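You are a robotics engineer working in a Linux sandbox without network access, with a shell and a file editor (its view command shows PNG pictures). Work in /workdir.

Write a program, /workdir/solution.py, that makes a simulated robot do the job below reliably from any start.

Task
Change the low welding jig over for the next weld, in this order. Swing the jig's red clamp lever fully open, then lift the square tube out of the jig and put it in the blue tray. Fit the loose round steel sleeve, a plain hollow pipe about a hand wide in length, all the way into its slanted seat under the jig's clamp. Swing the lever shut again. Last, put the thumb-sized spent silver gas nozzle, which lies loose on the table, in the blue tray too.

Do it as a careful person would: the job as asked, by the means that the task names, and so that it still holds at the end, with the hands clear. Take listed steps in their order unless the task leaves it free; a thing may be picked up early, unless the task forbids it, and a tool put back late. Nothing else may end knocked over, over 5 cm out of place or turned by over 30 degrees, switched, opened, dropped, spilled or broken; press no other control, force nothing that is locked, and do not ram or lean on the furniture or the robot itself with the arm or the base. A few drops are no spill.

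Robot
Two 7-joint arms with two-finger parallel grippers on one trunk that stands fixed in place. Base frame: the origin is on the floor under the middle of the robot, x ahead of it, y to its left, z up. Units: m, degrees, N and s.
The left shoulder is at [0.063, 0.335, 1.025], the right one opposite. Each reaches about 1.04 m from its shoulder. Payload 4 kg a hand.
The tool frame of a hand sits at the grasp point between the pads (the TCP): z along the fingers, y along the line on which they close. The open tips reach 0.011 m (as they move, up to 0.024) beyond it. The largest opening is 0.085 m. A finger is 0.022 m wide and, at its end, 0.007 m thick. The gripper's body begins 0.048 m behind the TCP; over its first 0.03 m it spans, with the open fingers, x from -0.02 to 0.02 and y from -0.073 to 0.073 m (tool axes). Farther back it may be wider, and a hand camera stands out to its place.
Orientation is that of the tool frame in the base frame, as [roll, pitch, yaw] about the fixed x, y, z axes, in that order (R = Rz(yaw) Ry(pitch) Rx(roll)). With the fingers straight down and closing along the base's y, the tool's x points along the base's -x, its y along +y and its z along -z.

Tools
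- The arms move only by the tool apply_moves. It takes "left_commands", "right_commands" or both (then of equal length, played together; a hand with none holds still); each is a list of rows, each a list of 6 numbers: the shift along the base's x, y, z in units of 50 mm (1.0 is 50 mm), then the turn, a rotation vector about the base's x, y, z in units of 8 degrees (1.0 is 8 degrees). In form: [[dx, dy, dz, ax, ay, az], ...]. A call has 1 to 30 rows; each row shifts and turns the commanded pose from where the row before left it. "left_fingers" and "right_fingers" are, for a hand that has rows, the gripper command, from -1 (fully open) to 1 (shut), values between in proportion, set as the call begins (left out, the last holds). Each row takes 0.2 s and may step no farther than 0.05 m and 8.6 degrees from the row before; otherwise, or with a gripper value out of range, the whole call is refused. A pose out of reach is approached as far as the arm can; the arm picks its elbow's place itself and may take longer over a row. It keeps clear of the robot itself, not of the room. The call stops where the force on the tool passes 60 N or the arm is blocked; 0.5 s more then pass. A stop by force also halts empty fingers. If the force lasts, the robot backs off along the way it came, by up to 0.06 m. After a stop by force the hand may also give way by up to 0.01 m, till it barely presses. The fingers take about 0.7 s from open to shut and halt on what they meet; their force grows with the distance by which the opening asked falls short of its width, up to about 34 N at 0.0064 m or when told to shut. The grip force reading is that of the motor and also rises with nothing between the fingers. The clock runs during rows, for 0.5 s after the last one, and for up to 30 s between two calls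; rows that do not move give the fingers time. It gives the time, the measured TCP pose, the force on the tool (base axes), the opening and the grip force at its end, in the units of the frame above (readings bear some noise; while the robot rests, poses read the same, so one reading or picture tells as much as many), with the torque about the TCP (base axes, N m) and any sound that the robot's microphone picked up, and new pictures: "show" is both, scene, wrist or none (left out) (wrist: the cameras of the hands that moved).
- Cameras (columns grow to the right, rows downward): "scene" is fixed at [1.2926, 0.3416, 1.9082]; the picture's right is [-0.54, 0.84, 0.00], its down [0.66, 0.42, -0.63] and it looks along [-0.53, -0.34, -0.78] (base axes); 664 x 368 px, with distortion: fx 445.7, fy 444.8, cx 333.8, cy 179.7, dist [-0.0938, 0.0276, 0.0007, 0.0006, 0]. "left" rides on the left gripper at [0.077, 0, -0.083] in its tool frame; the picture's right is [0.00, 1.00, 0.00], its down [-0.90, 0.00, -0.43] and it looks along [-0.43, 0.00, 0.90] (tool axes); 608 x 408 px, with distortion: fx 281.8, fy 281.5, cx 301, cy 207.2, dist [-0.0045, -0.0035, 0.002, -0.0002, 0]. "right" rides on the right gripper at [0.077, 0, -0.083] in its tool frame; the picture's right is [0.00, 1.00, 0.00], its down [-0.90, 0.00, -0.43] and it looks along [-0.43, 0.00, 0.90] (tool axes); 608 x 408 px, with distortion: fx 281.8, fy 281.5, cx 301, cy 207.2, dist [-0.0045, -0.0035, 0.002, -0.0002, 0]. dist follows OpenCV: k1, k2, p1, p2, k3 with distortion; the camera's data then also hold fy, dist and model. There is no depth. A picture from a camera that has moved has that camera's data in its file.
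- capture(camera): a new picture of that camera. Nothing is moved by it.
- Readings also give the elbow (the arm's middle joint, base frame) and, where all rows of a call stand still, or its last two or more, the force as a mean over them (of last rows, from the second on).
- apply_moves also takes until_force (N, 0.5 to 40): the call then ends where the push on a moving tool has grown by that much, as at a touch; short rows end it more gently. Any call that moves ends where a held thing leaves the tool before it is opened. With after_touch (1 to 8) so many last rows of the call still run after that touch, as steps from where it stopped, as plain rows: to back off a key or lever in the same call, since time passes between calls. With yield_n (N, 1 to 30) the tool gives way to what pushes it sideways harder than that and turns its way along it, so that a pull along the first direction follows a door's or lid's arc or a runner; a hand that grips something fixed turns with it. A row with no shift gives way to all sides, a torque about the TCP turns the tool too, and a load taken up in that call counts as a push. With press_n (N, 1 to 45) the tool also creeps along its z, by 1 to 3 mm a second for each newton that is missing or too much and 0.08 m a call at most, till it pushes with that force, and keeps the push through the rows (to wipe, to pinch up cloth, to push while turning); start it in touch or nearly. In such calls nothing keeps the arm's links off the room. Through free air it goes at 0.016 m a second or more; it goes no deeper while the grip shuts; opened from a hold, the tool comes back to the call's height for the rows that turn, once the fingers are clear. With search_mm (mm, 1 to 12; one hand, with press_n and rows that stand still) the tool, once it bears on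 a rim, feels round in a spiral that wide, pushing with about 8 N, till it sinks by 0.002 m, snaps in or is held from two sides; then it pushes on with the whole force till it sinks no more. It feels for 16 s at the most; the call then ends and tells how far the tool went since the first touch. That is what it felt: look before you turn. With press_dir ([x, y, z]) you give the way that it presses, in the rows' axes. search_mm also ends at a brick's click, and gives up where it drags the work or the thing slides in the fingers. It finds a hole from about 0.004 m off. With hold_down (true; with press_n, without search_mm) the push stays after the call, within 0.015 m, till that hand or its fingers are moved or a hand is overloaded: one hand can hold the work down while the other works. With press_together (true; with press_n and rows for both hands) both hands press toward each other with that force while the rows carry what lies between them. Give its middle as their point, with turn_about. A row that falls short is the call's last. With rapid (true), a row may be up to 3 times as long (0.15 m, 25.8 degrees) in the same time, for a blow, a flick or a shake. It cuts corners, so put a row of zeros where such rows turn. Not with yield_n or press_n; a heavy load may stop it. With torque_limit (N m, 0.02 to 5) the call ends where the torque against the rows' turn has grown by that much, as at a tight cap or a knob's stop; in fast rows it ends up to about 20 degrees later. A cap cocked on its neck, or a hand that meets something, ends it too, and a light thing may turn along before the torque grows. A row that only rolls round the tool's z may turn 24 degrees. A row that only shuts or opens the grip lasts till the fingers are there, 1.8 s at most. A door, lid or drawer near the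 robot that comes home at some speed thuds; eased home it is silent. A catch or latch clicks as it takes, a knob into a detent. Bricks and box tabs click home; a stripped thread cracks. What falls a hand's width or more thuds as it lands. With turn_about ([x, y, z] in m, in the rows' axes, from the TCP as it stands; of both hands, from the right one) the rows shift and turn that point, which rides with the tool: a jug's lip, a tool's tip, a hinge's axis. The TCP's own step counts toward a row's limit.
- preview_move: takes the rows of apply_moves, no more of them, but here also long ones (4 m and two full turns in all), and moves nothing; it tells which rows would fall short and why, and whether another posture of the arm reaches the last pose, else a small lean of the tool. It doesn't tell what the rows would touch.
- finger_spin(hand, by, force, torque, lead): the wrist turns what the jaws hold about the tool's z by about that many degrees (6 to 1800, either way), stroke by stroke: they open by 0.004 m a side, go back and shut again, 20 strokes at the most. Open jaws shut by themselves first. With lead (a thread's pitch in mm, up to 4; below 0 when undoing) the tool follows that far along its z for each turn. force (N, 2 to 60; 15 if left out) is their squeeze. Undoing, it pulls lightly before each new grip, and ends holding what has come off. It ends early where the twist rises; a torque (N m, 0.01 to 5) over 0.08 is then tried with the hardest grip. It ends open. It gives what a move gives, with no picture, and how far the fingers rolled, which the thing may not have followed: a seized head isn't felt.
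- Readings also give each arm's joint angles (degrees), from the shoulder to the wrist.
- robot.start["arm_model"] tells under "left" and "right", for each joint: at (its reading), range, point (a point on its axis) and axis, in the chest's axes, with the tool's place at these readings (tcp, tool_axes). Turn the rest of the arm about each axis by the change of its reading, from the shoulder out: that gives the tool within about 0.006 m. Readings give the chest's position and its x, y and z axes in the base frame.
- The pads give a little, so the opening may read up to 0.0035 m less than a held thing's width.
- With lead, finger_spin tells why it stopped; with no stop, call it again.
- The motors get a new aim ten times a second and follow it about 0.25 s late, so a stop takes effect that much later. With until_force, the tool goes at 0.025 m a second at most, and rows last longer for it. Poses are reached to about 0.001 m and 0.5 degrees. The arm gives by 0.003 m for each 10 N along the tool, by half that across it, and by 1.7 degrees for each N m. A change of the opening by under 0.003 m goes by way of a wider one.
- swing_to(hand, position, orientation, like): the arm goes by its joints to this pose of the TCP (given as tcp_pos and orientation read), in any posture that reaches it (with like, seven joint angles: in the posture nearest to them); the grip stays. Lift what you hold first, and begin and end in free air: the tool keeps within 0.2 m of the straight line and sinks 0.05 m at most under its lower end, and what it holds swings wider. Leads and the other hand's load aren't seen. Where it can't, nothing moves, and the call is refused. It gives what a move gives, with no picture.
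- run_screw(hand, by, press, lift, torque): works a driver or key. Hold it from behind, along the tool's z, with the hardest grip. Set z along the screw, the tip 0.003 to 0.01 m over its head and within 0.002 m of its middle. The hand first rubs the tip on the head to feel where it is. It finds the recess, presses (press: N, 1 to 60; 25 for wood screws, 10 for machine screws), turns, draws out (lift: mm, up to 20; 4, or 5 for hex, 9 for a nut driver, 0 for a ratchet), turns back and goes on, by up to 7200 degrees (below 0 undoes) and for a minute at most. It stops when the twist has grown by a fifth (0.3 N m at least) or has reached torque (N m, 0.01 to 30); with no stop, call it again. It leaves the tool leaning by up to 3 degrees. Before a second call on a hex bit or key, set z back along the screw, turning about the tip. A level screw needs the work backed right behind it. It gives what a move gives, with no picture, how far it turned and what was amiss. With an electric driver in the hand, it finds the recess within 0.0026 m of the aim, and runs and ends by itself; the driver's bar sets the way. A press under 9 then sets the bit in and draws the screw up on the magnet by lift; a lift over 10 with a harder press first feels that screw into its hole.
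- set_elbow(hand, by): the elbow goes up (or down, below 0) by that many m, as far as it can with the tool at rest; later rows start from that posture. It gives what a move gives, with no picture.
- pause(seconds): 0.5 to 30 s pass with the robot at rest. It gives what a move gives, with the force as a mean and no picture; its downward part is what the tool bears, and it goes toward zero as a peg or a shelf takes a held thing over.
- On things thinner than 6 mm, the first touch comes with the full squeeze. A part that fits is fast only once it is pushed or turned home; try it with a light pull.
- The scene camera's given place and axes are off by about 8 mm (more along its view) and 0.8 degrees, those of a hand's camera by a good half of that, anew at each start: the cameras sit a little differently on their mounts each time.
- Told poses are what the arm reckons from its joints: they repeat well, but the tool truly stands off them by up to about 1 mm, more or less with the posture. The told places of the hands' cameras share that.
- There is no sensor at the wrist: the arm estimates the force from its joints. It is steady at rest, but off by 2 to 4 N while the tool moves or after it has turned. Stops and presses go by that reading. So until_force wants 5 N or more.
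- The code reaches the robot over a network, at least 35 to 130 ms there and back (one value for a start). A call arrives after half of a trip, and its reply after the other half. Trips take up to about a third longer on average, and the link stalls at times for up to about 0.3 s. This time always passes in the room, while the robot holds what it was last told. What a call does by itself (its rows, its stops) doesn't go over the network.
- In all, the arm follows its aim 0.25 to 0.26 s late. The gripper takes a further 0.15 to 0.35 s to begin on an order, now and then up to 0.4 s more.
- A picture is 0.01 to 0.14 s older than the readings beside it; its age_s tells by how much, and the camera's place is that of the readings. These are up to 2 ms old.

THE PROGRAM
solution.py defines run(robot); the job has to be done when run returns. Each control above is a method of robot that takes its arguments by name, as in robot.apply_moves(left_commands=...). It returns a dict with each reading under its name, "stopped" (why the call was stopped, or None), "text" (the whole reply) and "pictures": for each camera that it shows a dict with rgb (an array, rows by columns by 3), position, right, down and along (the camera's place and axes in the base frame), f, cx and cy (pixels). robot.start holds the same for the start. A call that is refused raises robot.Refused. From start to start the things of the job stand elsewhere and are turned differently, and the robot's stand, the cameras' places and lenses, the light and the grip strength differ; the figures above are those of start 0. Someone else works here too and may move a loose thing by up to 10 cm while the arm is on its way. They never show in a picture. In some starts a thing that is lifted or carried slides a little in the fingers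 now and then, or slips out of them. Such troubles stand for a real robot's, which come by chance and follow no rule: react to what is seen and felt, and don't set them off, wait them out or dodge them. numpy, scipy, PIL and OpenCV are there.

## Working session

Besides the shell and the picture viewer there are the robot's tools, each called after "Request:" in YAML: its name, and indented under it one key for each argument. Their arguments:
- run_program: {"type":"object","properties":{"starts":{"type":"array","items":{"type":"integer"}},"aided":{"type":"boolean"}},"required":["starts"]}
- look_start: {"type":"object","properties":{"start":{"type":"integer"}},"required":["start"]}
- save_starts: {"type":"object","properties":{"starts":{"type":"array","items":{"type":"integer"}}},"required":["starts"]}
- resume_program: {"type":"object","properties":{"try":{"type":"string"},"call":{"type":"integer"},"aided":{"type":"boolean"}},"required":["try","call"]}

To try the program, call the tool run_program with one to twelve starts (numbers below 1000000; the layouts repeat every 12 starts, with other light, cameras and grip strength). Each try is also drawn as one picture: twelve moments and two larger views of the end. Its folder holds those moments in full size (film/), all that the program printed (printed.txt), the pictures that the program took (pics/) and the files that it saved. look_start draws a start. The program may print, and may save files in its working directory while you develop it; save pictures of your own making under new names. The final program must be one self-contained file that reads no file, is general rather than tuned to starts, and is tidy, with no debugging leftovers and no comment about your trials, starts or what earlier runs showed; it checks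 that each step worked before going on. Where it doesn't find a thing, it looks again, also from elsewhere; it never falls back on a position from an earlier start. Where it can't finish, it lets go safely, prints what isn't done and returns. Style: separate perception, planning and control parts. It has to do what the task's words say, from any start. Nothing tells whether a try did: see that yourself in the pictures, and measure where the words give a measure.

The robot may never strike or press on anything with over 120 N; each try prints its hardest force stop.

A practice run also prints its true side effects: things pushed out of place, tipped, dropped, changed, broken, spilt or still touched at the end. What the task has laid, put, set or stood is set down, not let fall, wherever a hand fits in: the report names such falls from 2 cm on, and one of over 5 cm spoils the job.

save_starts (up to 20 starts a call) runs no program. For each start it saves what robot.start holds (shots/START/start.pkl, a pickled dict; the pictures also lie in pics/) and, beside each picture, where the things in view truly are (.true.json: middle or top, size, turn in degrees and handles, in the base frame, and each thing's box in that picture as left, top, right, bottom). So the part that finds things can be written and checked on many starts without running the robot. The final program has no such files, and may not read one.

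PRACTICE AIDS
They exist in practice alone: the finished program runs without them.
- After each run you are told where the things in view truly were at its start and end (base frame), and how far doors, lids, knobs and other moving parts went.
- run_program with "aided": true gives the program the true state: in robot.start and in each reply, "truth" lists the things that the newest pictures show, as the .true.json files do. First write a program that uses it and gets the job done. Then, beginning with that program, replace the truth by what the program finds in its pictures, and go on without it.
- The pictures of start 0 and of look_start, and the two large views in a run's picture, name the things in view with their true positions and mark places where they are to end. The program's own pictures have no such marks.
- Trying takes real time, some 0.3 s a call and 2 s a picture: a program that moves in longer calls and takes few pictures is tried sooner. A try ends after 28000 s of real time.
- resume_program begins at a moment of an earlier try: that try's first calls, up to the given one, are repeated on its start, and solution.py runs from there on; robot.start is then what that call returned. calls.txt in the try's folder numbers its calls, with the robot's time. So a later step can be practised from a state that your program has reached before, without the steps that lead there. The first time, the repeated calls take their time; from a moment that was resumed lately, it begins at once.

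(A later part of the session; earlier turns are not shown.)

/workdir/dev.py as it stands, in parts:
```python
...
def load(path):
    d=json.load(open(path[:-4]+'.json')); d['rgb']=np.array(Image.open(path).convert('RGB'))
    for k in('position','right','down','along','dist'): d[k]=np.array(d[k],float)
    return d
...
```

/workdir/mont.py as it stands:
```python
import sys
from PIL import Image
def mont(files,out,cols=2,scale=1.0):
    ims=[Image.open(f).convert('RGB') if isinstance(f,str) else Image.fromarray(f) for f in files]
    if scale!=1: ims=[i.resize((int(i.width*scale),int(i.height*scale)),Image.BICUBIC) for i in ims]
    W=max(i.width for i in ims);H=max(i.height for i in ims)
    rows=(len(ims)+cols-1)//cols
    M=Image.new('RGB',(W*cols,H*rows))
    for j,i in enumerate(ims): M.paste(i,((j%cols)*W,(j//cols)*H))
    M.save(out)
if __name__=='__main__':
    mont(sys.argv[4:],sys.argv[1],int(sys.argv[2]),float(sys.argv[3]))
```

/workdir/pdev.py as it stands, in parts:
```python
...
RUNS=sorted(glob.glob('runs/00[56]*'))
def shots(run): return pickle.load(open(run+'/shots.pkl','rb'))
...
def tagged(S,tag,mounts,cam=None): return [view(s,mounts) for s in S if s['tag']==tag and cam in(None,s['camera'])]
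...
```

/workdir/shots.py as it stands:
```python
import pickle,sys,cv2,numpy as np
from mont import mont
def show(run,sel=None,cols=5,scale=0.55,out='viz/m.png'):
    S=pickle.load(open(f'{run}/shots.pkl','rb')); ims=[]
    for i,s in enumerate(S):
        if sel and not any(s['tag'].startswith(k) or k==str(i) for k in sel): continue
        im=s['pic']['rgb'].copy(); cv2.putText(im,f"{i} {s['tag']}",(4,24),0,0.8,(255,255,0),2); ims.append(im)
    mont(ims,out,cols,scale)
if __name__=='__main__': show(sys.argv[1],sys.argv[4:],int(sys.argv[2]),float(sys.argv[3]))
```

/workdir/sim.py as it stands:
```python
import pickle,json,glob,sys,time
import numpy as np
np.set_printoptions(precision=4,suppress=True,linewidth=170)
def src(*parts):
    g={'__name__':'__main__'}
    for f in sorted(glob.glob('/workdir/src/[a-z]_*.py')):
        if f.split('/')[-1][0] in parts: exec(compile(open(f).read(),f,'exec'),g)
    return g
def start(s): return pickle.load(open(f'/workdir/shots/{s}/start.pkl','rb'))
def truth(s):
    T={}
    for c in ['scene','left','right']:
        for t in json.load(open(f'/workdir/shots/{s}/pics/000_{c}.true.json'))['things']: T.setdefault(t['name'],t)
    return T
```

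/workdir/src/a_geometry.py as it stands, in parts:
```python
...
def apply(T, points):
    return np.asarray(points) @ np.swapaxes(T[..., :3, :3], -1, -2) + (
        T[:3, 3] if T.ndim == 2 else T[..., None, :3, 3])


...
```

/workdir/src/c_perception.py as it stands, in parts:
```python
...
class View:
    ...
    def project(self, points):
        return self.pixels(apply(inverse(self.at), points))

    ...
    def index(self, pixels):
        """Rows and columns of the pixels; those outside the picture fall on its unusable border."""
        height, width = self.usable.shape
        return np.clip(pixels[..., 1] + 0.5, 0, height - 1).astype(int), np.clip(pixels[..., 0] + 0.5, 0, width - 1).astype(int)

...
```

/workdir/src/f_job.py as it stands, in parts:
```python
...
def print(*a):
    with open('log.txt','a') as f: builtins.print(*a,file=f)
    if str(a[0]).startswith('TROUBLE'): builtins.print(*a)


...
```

```bash
cd /workdir && cut -c1-260 runs/006_start8/log.txt | head -120
```

```text
plan 108 500 0.36 0.0 1 [-18. -21.  43. 112. -41.  89.  97.]
begun r t 6.2 [0.2999, -0.4055, 1.2101] [-179.8, -55.6, 34.6] F [-2.2, -2.8, -0.7] T [0.35, -0.37, 0.28] w 0.0851 q [-18, -21, 43, 112, -41, 88, 97]  
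plan 108 500 0.32 0.0 1 [-52. -11.  15. 110. -51.  93. 104.]
begun l t 10.0 [0.3503, 0.4062, 1.2096] [179.8, -55.3, -34.8] F [2.5, 0.4, -3.0] T [-1.08, -0.19, -0.3] w 0.0851 q [-51, -11, 15, 110, -51, 93, 104]  
plan 104 500 0.65 0.0 1 [ 80.  34.  62.  99. -17.  23. -20.]
begun l t 19.2 [0.6177, 0.0475, 1.0303] [179.9, -45.4, -0.1] F [2.7, 2.6, -0.5] T [-1.08, 0.26, -0.25] w 0.0851 q [79, 34, 62, 99, -16, 23, -20]  
plan 96 497 1.1 0.6 1 [ 76.  63.  16. 120. -72. -72.  -6.]
begun l t 25.9 [0.5274, 0.0301, 0.8861] [179.9, -85.4, 5.1] F [1.2, 2.9, -0.7] T [-0.97, -0.37, -0.35] w 0.0851 q [76, 63, 17, 120, -72, -72, -6]  
plan 101 500 0.67 0.0 2 [-55.  75. -73. 103. -11.  15.  95.]
begun l t 34.9 [0.6457, 0.205, 0.9382] [179.5, -70.4, -59.4] F [2.2, 1.1, -3.1] T [-1.19, -0.22, -0.45] w 0.0851 q [-55, 75, -73, 103, -9, 15, 92]  
plan 105 500 0.3 0.0 1 [-31.  35. -57.  99.   3.  27.  99.]
begun l t 37.8 [0.605, 0.1179, 1.0113] [-142.0, -20.5, -120.4] F [0.9, 1.4, -0.9] T [-0.73, 0.01, -0.16] w 0.0851 q [-32, 36, -59, 99, 6, 26, 96]  
plan 108 500 0.39 0.0 1 [-52. -11.  15. 110. -51.  93. 104.]
begun l t 43.1 [0.3501, 0.4061, 1.2098] [-179.8, -55.5, -34.9] F [2.6, 0.9, -1.8] T [-1.04, 0.07, -0.3] w 0.0851 q [-52, -11, 14, 110, -52, 93, 104]  
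plan 103 500 0.56 0.0 2 [ 76.  34.  53.  93. -18.  23. -15.]
begun r t 51.1 [0.6201, 0.0272, 1.0304] [-180.0, -45.5, 10.1] F [-1.7, -2.3, 0.0] T [0.21, -0.23, 0.31] w 0.0851 q [75, 34, 51, 93, -15, 22, -17]  
plan 95 385 0.48 0.0 1 [ 70.  62.   8. 119. -61. -80.  -3.]
begun r t 58.0 [0.5282, 0.0295, 0.8866] [-179.8, -85.4, 5.0] F [-2.5, -2.8, -1.6] T [0.11, -0.28, 0.39] w 0.0851 q [70, 62, 8, 119, -60, -79, -4]  
plan 16 61 0.39 0.0 1 [ 53.  54.  15. 119. -45. -76.  -3.]
begun r t 61.7 [0.6524, -0.0725, 0.9636] [0.6, -90.0, 179.5] F [-4.0, -2.5, -1.4] T [-0.07, -0.24, 0.26] w 0.0504 q [53, 54, 15, 119, -44, -76, -4]  
grip r t 67.3 [0.7315, -0.0717, 0.9636] [-40.0, -90.0, -139.9] F [-2.1, -0.3, -0.5] T [0.21, -0.31, 0.56] w 0.0189 q [47, 57, 18, 107, -39, -67, -1]  
swung r t 71.1 [0.7315, -0.125, 0.9361] [-89.9, -34.8, -89.9] F [-3.2, 2.1, 1.1] T [-0.63, -0.58, 0.16] w 0.0189 q [30, 58, 2, 111, -30, -80, -51]  
open r t 72.9 [0.7315, -0.125, 0.936] [-89.9, -34.8, -90.0] F [-1.9, -0.8, -2.1] T [-0.16, -0.2, 0.15] w 0.0499 q [30, 58, 2, 111, -30, -80, -51]  
plan 108 500 0.78 0.0 2 [-52. -11.  14. 110. -52.  93. 104.]
begun r t 96.7 [0.3505, -0.4055, 1.2095] [-179.9, -55.5, 34.9] F [-1.6, -0.7, -1.9] T [0.48, -0.28, 0.07] w 0.0851 q [-52, -11, 15, 110, -51, 93, 104]  
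plan 103 500 0.7 0.0 1 [ 87. -15.   1. 123.  36.  57. -72.]
begun l t 108.2 [0.2298, 0.0508, 1.0849] [179.9, -35.4, -30.0] F [3.3, 1.9, -1.4] T [-0.85, 0.44, -0.28] w 0.0851 q [86, -15, 1, 122, 35, 56, -71]  
plan 96 92 2.45 1.0 1 [   0.   62.  -22.   34.   -0.   82. -100.]
begun l t 115.7 [0.7362, 0.152, 0.9104] [-179.7, 19.9, 90.1] F [2.8, -0.8, -0.6] T [-0.24, 0.62, -0.27] w 0.0665 q [0, 63, -22, 33, 0, 82, -101]  
at l t 119.7 [0.7366, 0.1222, 0.8258] [179.6, 20.1, 89.7] F [3.1, 0.1, -0.4] T [-0.35, 0.6, -0.33] w 0.0665 q [2, 66, -21, 41, 0, 70, -100]  
grip l t 121.9 [0.7361, 0.1221, 0.8261] [179.7, 20.1, 89.8] F [3.6, 1.2, 0.0] T [-0.42, 0.57, -0.18] w 0.04 q [2, 66, -21, 41, 0, 70, -100]  
lifted l t 123.7 [0.7367, 0.1212, 0.8713] [180.0, 20.0, 89.9] F [3.4, 1.2, -6.9] T [-0.49, 0.57, -0.3] w 0.04 q [3, 64, -21, 36, -1, 76, -101]  
   truth square tube [0.736, 0.109, 0.862] -90.0 0
carried l t 129.0 [0.367, 0.3027, 0.8171] [-179.9, 20.2, 87.9] F [4.0, -1.4, -6.8] T [-0.21, 0.63, -0.26] w 0.04 q [-40, 33, -34, 128, -4, 28, -75]  
   truth square tube [0.366, 0.291, 0.808] -92.0 0
down l t 133.3 [0.3677, 0.3021, 0.7379] [179.8, 20.0, 88.2] F [-0.3, 0.5, -2.6] T [0.23, 0.03, 0.1] w 0.04 q [-34, 46, -28, 130, 0, 13, -75] stopped in row 9 (left hand): the force on the tool changed by as much as was asked; the c 
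[ 3.37867532e-04  6.02636177e-04 -2.70798975e-05]
   truth square tube [0.367, 0.29, 0.729] -92.0 0
plan 105 500 1.56 1.25 1 [ 11.  -5.   3. 119.  -2.  56.  13.]
begun l t 144.3 [0.362, 0.2759, 1.0154] [-179.9, -10.5, -20.2] F [-0.4, 0.6, -0.2] T [-0.46, -0.07, -0.07] w 0.0851 q [10, -5, 2, 118, -2, 56, 13]  
plan 95 500 0.51 0.0 1 [ -1.  63. -31. 117.   9. -60.  28.]
begun l t 152.1 [0.6517, 0.0226, 0.8381] [179.8, -70.5, -35.1] F [-1.0, 1.7, -2.1] T [-0.79, -0.65, -0.06] w 0.0851 q [0, 63, -31, 117, 10, -60, 28]  
plan 100 500 0.49 0.0 1 [ 73.  22.   0. 113.  63.  16. -80.]
begun l t 159.3 [0.3048, -0.1859, 0.9612] [-179.9, -40.5, -50.2] F [-0.2, 1.4, -2.4] T [-0.7, -0.44, -0.05] w 0.0851 q [74, 22, 2, 113, 62, 15, -78]  
plan 105 500 1.52 1.25 1 [ 59.  25.   4. 123.  44. -17. -33.]
begun l t 162.7 [0.3287, -0.1638, 0.9237] [179.7, -45.4, -69.8] F [-1.3, 1.8, -0.6] T [-0.51, -0.42, -0.08] w 0.0851 q [60, 25, 6, 123, 46, -18, -36]  
plan 576 411 0.97 0.0 1 [ 33.  51.  -7. 118.  57. -50.  -7.]
begun l t 167.9 [0.3626, -0.177, 0.8256] [-179.5, -60.0, -90.3] F [-1.0, -0.3, -1.7] T [-0.46, -0.34, 0.16] w 0.0704 q [32, 52, -9, 118, 56, -48, -5]  
at l t 171.9 [0.3616, -0.2561, 0.7814] [-179.9, -59.9, -89.9] F [0.3, 1.0, -1.1] T [-0.46, -0.26, 0.03] w 0.0704 q [40, 60, -10, 106, 50, -44, -6]  
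grip l t 174.1 [0.3618, -0.256, 0.7817] [-180.0, -59.9, -89.7] F [0.3, 0.5, -0.6] T [-0.39, -0.2, -0.01] w 0.0375 q [40, 60, -10, 106, 50, -44, -6]  
lifted l t 176.1 [0.3622, -0.2551, 0.8301] [-179.4, -60.3, -90.6] F [-0.1, 1.1, -5.0] T [-0.73, -0.2, 0.0] w 0.0375 q [38, 54, -12, 108, 53, -40, -10]  
   truth round sleeve [0.362, -0.254, 0.803] 45.0 0
front l t 181.9 [0.6163, 0.0469, 0.884] [119.9, -41.0, 48.3] F [-0.4, 0.8, -4.9] T [-0.62, -0.67, -0.12] w 0.0373 q [18, 49, -18, 127, -16, -65, -29]  
   truth round sleeve [0.614, 0.029, 0.863] 147.0 41
over l t 183.8 [0.7368, 0.0464, 0.8842] [120.1, -41.1, 48.7] F [-0.3, 2.1, -4.1] T [-0.75, -0.49, -0.32] w 0.0373 q [13, 52, -16, 106, -10, -47, -27]  
   truth round sleeve [0.735, 0.028, 0.864] 148.0 41
   rel [-0.4 -4.4 16.2] F [-0.7  2.6 -2.5] T [-0.59 -0.35 -0.33]
True
floor l t 190.6 [0.7359, 0.0108, 0.8454] [120.0, -40.8, 48.6] F [-0.1, 1.4, -1.1] T [0.05, -0.06, 0.09] w 0.0373 q [18, 58, -16, 102, -13, -50, -26] stopped in row 11 (left hand): the force on the tool changed by as much as was asked; the  
   rel [-0.1 -4.1  2.1] F [-0.1  1.8  0.1] T [ 0.05 -0.1   0.03]
   truth round sleeve [0.734, -0.008, 0.824] 151.0 41
True
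ledge l t 193.4 [0.7358, 0.0127, 0.8439] [119.7, -40.8, 48.8] F [-0.2, -0.7, -0.2] T [0.08, 0.11, -0.09] w 0.0373 q [17, 59, -16, 102, -12, -50, -26] stopped in row 11 (left hand): the force on the tool changed by as much as was asked; the  
   rel [-0.2 -1.7  2.2] F [-0.2 -0.4 -0.6] T [0.08 0.14 0.  ]
   rel [-0.2 -1.9  2.3] F [0.3 0.  0.6] T [ 0.08  0.2  -0.01]
plan 92 500 0.26 0.0 1 [ 49.  73.   2. 115. -39. -96.  -7.]
begun l t 201.8 [0.6039, 0.0121, 0.8391] [15.6, -89.6, 154.5] F [-0.8, 0.7, 0.1] T [-0.04, -0.12, -0.18] w 0.0851 q [50, 73, 2, 116, -39, -96, -7]  
plan 108 500 0.79 0.0 2 [-52. -11.  15. 110. -51.  93. 104.]
begun l t 215.5 [0.3498, 0.4061, 1.2096] [-179.5, -55.5, -35.5] F [-0.5, 1.7, -0.1] T [0.06, 0.05, -0.24] w 0.0851 q [-50, -11, 16, 110, -51, 93, 104]  
plan 16 73 0.96 0.0 2 [ 39.  58.   4. 124. -36. -89. -59.]
begun r t 231.8 [0.6522, -0.126, 0.935] [-90.4, -34.9, -89.9] F [-1.9, -0.4, -2.4] T [0.07, -0.25, 0.01] w 0.0499 q [39, 58, 4, 124, -37, -89, -58]  
grip r t 237.2 [0.732, -0.1251, 0.9361] [-89.7, -35.1, -90.2] F [-2.8, -1.3, 1.2] T [0.18, -0.34, 0.57] w 0.0189 q [34, 59, 6, 111, -31, -78, -54]  
swung r t 241.0 [0.732, -0.0719, 0.9634] [38.0, -90.0, 141.9] F [-4.8, -4.3, 1.9] T [0.38, -0.68, 0.24] w 0.0189 q [50, 57, 22, 107, -40, -65, -3]  
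open r t 243.0 [0.732, -0.0719, 0.9634] [75.1, -90.0, 104.8] F [-4.1, -2.0, -0.9] T [-0.22, -0.21, 0.33] w 0.0499 q [50, 57, 22, 107, -40, -65, -3]  
plan 108 500 0.71 0.0 2 [-52. -11.  14. 110. -52.  93. 104.]
begun r t 261.8 [0.3505, -0.4054, 1.2094] [179.7, -55.5, 35.2] F [-2.2, -2.1, -1.1] T [0.36, -0.32, 0.33] w 0.0851 q [-52, -11, 15, 110, -52, 93, 104]  
plan 105 500 0.39 0.0 1 [ 26.  22.  13. 117. -16.   6.  10.]
begun l t 268.5 [0.587, 0.1974, 0.9277] [179.9, -35.5, -10.1] F [-0.5, -0.3, 0.5] T [0.11, 0.15, -0.07] w 0.0851 q [26, 22, 13, 117, -17, 6, 11]  
plan 105 500 0.91 0.0 2 [-64.  71. -63. 132.   4. -21.  76.]
begun l t 274.9 [0.5525, 0.2737, 0.8533] [179.7, -60.5, -39.6] F [-1.7, 0.2, 0.3] T [-0.02, -0.04, 0.02] w 0.0851 q [-63, 70, -63, 132, 6, -21, 73]  
plan 756 25 4.29 1.91 2 [-16.  43. -27. 111.  -2.   3.  18.]
begun l t 282.1 [0.6095, 0.2196, 0.812] [168.6, -29.6, -13.4] F [-0.2, -0.1, -0.7] T [0.07, 0.18, -0.13] w 0.0453 q [-16, 43, -26, 111, -4, 3, 20]  
at l t 286.1 [0.6485, 0.1922, 0.7354] [168.7, -29.5, -13.4] F [-0.3, 0.5, 0.6] T [0.09, 0.28, -0.21] w 0.0453 q [-9, 55, -22, 104, -3, -2, 20]  
grip l t 287.8 [0.649, 0.1922, 0.7365] [168.7, -29.6, -13.4] F [0.3, 0.6, 2.7] T [0.18, 0.24, -0.17] w 0.0205 q [-9, 54, -22, 104, -3, -2, 20]  
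lifted l t 290.0 [0.6478, 0.192, 0.7941] [168.4, -29.2, -13.2] F [0.3, -0.8, -1.4] T [0.17, 0.16, -0.24] w 0.0205 q [-9, 47, -22, 103, -4, 5, 18]  
   truth spent gas nozzle [0.657, 0.185, 0.773] -110.0 90
carried l t 294.9 [0.2722, 0.3747, 0.8008] [168.3, -29.8, -58.0] F [1.1, -1.1, -1.1] T [0.22, 0.38, -0.17] w 0.0205 q [-88, 52, -59, 137, 30, 30, 69]  
   truth spent gas nozzle [0.273, 0.363, 0.78] -154.0 90
down l t 298.6 [0.2725, 0.3759, 0.7406] [168.7, -29.4, -58.6] F [-0.3, 0.7, 1.7] T [0.06, -0.06, 0.18] w 0.0205 q [-80, 58, -45, 138, 39, 19, 67] stopped in row 7 (left hand): the force on the tool changed by as much as was asked; the c 
[1.83303385e-05 1.75025691e-04 4.13440843e-04]
   truth spent gas nozzle [0.272, 0.363, 0.719] -155.0 90
plan 105 500 1.56 0.6 1 [-23. -25.  -9. 134. -21.  53.  45.]
begun l t 308.6 [0.2952, 0.2994, 1.0178] [-180.0, -23.4, -20.1] F [0.9, 0.0, 2.1] T [-0.01, 0.24, 0.04] w 0.0849 q [-22, -25, -8, 134, -21, 53, 44]  
```

View /workdir/start0/pics/000_scene.png

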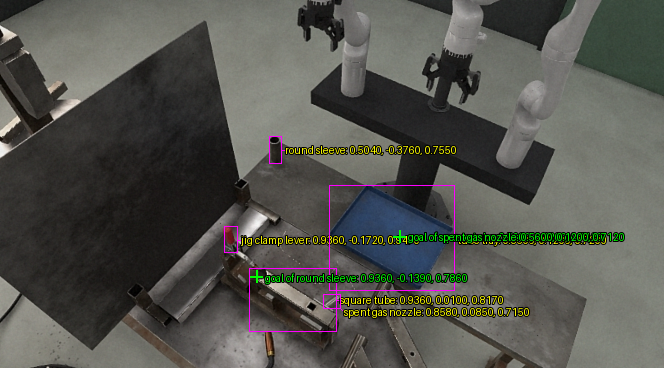

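```bash
cd /workdir && python shots.py runs/006_start8 7 0.45 && python -c "
from PIL import Image; print(Image.open('viz/m.png').size)"; cat runs/006_start8/calls.txt | head -8; python - <<'E'
from sim import *
for s in range(12):
    T=truth(s); j=np.array(T['jig clamp lever']['pivot'])
    print(s,j[:2],'sleeve',np.array(T['round sleeve']['centre'])[:2]-j[:2],'tray',np.array(T['tube tray']['centre'])[:2]-j[:2],T['tube tray']['yaw'],'noz',(np.array(T['spent gas nozzle']['centre'])[:2]-j[:2]) if 'spent gas nozzle' in T else None)
print(T.keys())
E
```

```text
(2086, 1281)
1 1.8 s apply_moves
2 2.6 s apply_moves
3 6.2 s swing_to
4 10.0 s swing_to
5 10.0 s capture
6 10.2 s capture
7 10.2 s capture
8 13.4 s swing_to
0 [ 0.936 -0.172] sleeve [-0.432 -0.204] tray [-0.376  0.292] -90.0 noz [-0.078  0.257]
1 [ 0.736 -0.072] sleeve [-0.297 -0.201] tray [-0.412  0.376] -95.0 noz [-0.078  0.257]
2 [ 0.886 -0.122] sleeve [-0.294  0.048] tray [-0.376  0.292] -90.0 noz [-0.078  0.257]
3 [ 0.886 -0.122] sleeve [-0.404 -0.071] tray [-0.402  0.327] -95.0 noz [-0.078  0.257]
4 [ 0.836 -0.072] sleeve [-0.384  0.015] tray [-0.397  0.27 ] 82.0 noz [-0.078  0.257]
5 [ 0.886 -0.172] sleeve [-0.469 -0.157] tray [-0.376  0.292] -90.0 noz [-0.078  0.257]
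6 [ 0.836 -0.172] sleeve [-0.271 -0.084] tray [-0.376  0.292] -90.0 noz [-0.078  0.257]
7 [ 0.836 -0.122] sleeve [-0.362  0.074] tray [-0.378  0.38 ] 93.0 noz [-0.078  0.257]
8 [ 0.736 -0.072] sleeve [-0.374 -0.183] tray [-0.419  0.364] -92.0 noz [-0.078  0.257]
9 [ 0.836 -0.172] sleeve [-0.338 -0.137] tray [-0.376  0.292] -90.0 noz [-0.078  0.257]
10 [ 0.836 -0.072] sleeve [-0.385 -0.188] tray [-0.376  0.292] -90.0 noz [-0.078  0.257]
11 [ 0.786 -0.222] sleeve [-0.47 -0.03] tray [-0.404  0.35 ] -85.0 noz [-0.078  0.257]
dict_keys(['jig clamp lever', 'square tube', 'tube tray', 'round sleeve', 'sleeve seat', 'spent gas nozzle', 'wire offcut', 'jig clamp arm', 'right spatter screen', 'nut', 'welded bracket'])
```

View /workdir/viz/m.png

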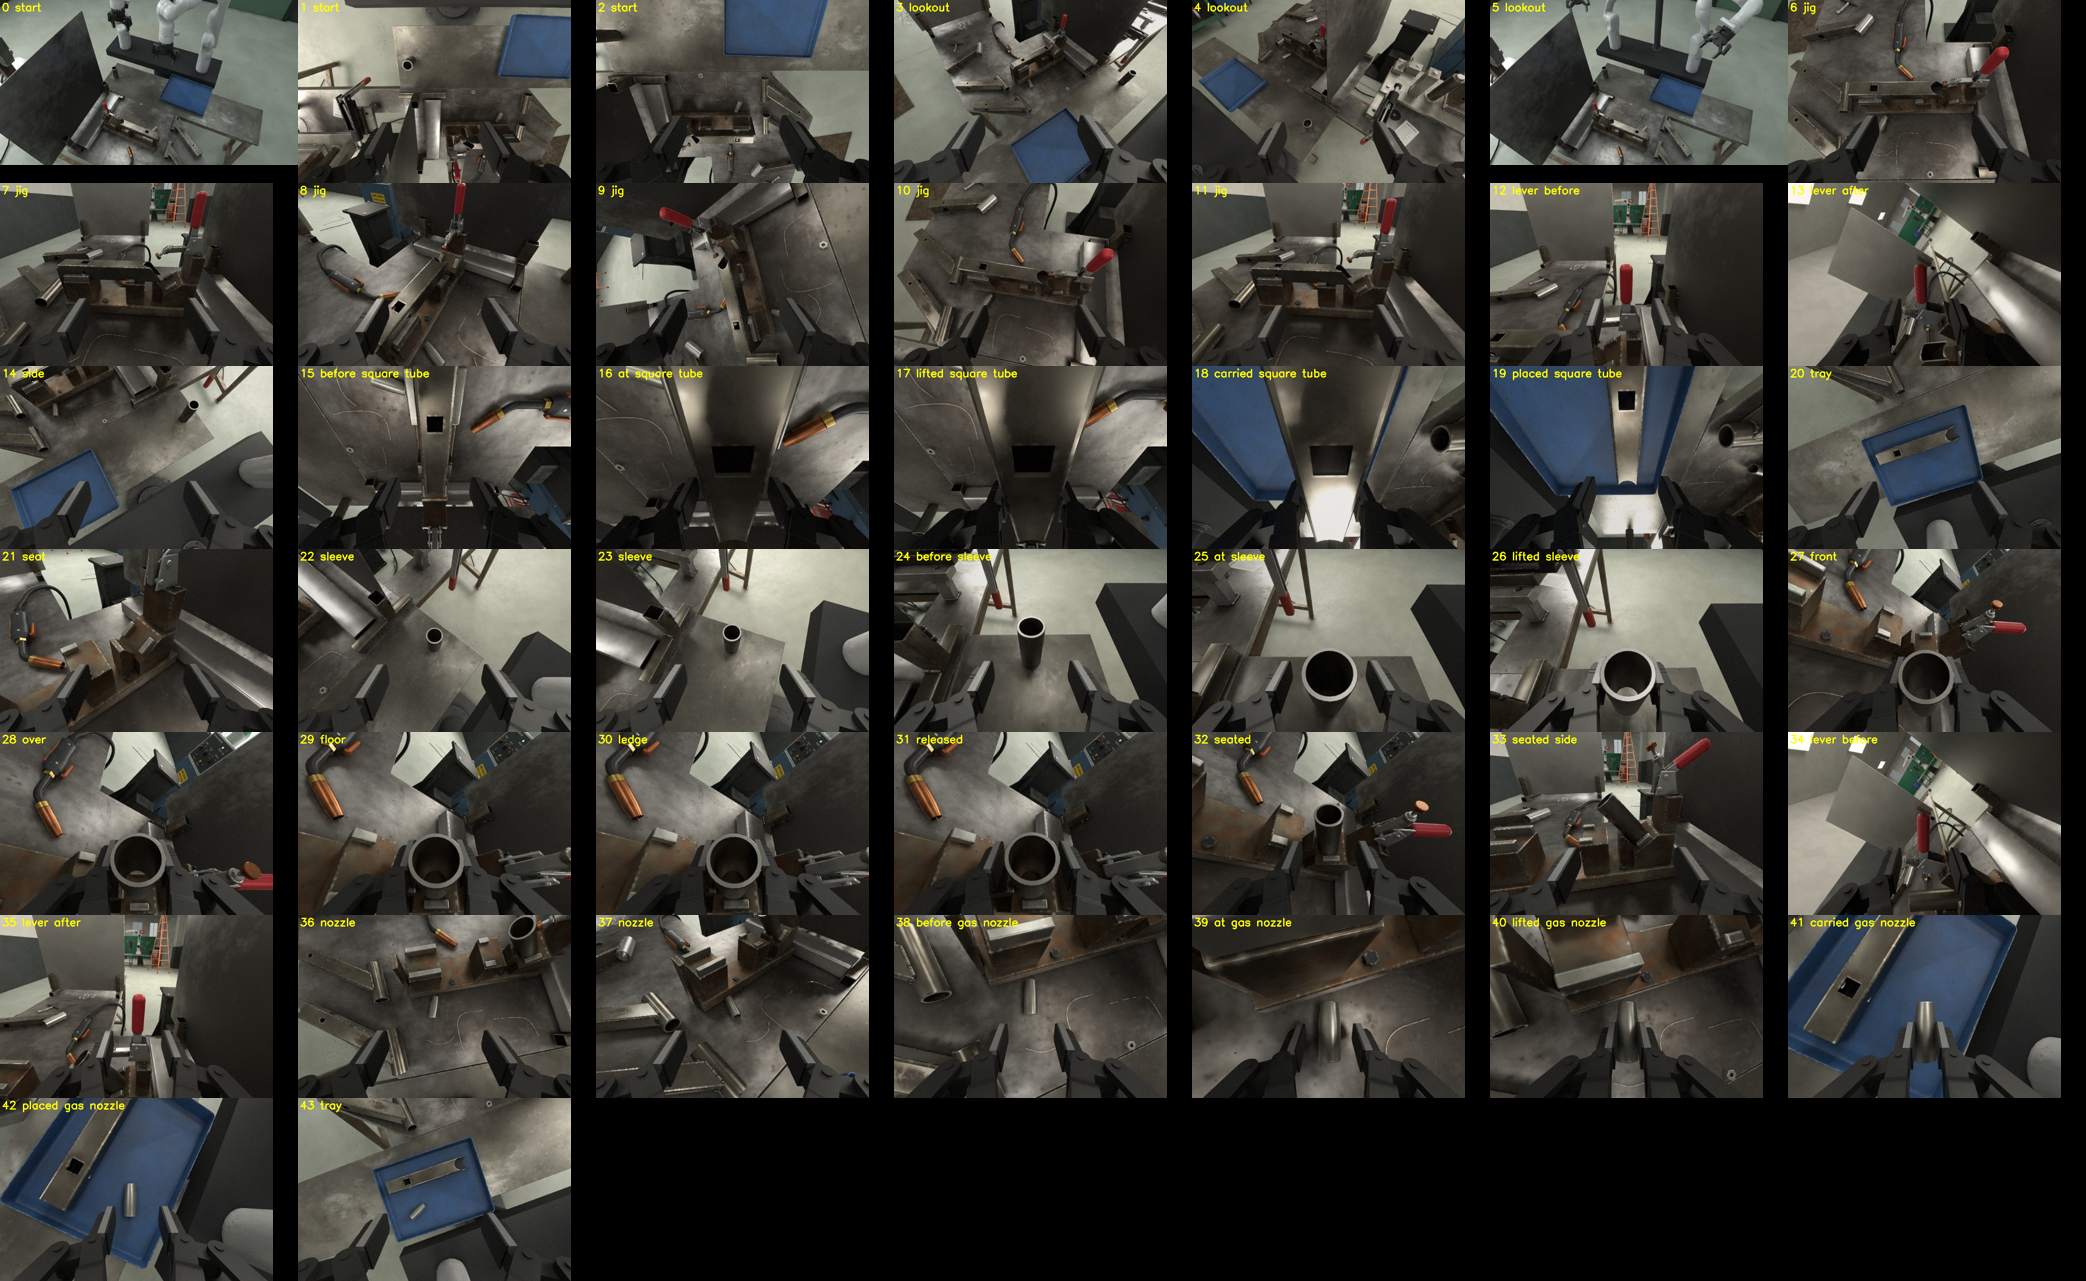

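```bash
cd /workdir && cat > t8.py <<'E'
from pdev import *
CAL=pickle.load(open('cal.pkl','rb')); ims=[]
def plan(v,j,z,x0=-0.6,x1=0.4,y0=-0.45,y1=0.8,s=0.00125):
    y,x=np.meshgrid(np.arange(y1,y0,-s),np.arange(x1,x0,-s))
    P=apply(j,np.dstack([x,y,np.full(x.shape,z)]).reshape(-1,3)).reshape(*x.shape,3)
    u=v.project(P); im=cv2.remap(v.rgb**0.7,np.float32(u),None,cv2.INTER_LINEAR); ok=v.usable[v.index(u)]
    return im,ok
def grid(im,x0=-0.6,x1=0.4,y0=-0.45,y1=0.8,s=0.00125):
    im=(im*255).astype('uint8').copy()
    for x in np.arange(x0,x1,0.1):
        r=int((x1-x)/s); cv2.line(im,(0,r),(im.shape[1],r),(0,200,255),1); cv2.putText(im,f"{x:.1f}",(0,r-2),0,0.45,(255,255,0),1)
    for y in np.arange(-0.4,y1,0.1):
        c=int((y1-y)/s); cv2.line(im,(c,0),(c,im.shape[0]),(0,200,255),1); cv2.putText(im,f"{y:.1f}",(c+2,12),0,0.45,(255,255,0),1)
    return im
for run in [r for r in RUNS if r.endswith(('start8','start11'))]:
    S=shots(run); j,m=CAL[run]
    V=tagged(S,'lookout',m,'left')+tagged(S,'tray',m)[:1]+tagged(S,'side',m)+tagged(S,'jig',m)[:1]+tagged(S,'nozzle',m)[:1]
    out=None
    for v in V:
        im,ok=plan(v,j,0.02)
        out=im if out is None else np.where(ok[...,None],im,out)
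    ims.append(grid(out))
mont(ims,'viz/m.png',2)
E
python t8.py; python - <<'E'
from sim import *
for s in (0,3,8,11):
    j=np.array(truth(s)['jig clamp lever']['pivot'])*[1,1,0]
    for c in ['scene']:
        for t in json.load(open(f'/workdir/shots/{s}/pics/000_{c}.true.json'))['things']:
            if t['name'] not in('jig clamp lever','square tube','tube tray','round sleeve','sleeve seat','spent gas nozzle','jig clamp arm'): print(s,t['name'],np.array(t.get('centre',t.get('top')))-j,t.get('size'),t.get('yaw'))
E
```

```text
3 nut [-0.222  0.104  0.709] [0.017, 0.02, 0.008] -80.0
8 wire offcut [-0.164  0.254  0.707] [0.077, 0.023, 0.006] -90.0
8 nut [-0.222  0.104  0.709] [0.017, 0.02, 0.008] -80.0
8 wire offcut [-0.159  0.171  0.707] [0.076, 0.113, 0.006] -90.0
11 wire offcut [-0.164  0.254  0.707] [0.077, 0.023, 0.006] -90.0
11 wire offcut [-0.159  0.171  0.707] [0.076, 0.113, 0.006] -90.0
11 right spatter screen [ 0.08  -0.142  1.041] [0.626, 0.222, 0.672] 180.0
11 nut [-0.222  0.104  0.709] [0.017, 0.02, 0.008] -80.0
11 welded bracket [-0.109  0.446  0.725] [0.291, 0.1, 0.04] -125.0
11 wire offcut [-0.169  0.058  0.707] [0.11, 0.072, 0.006] -90.0
```

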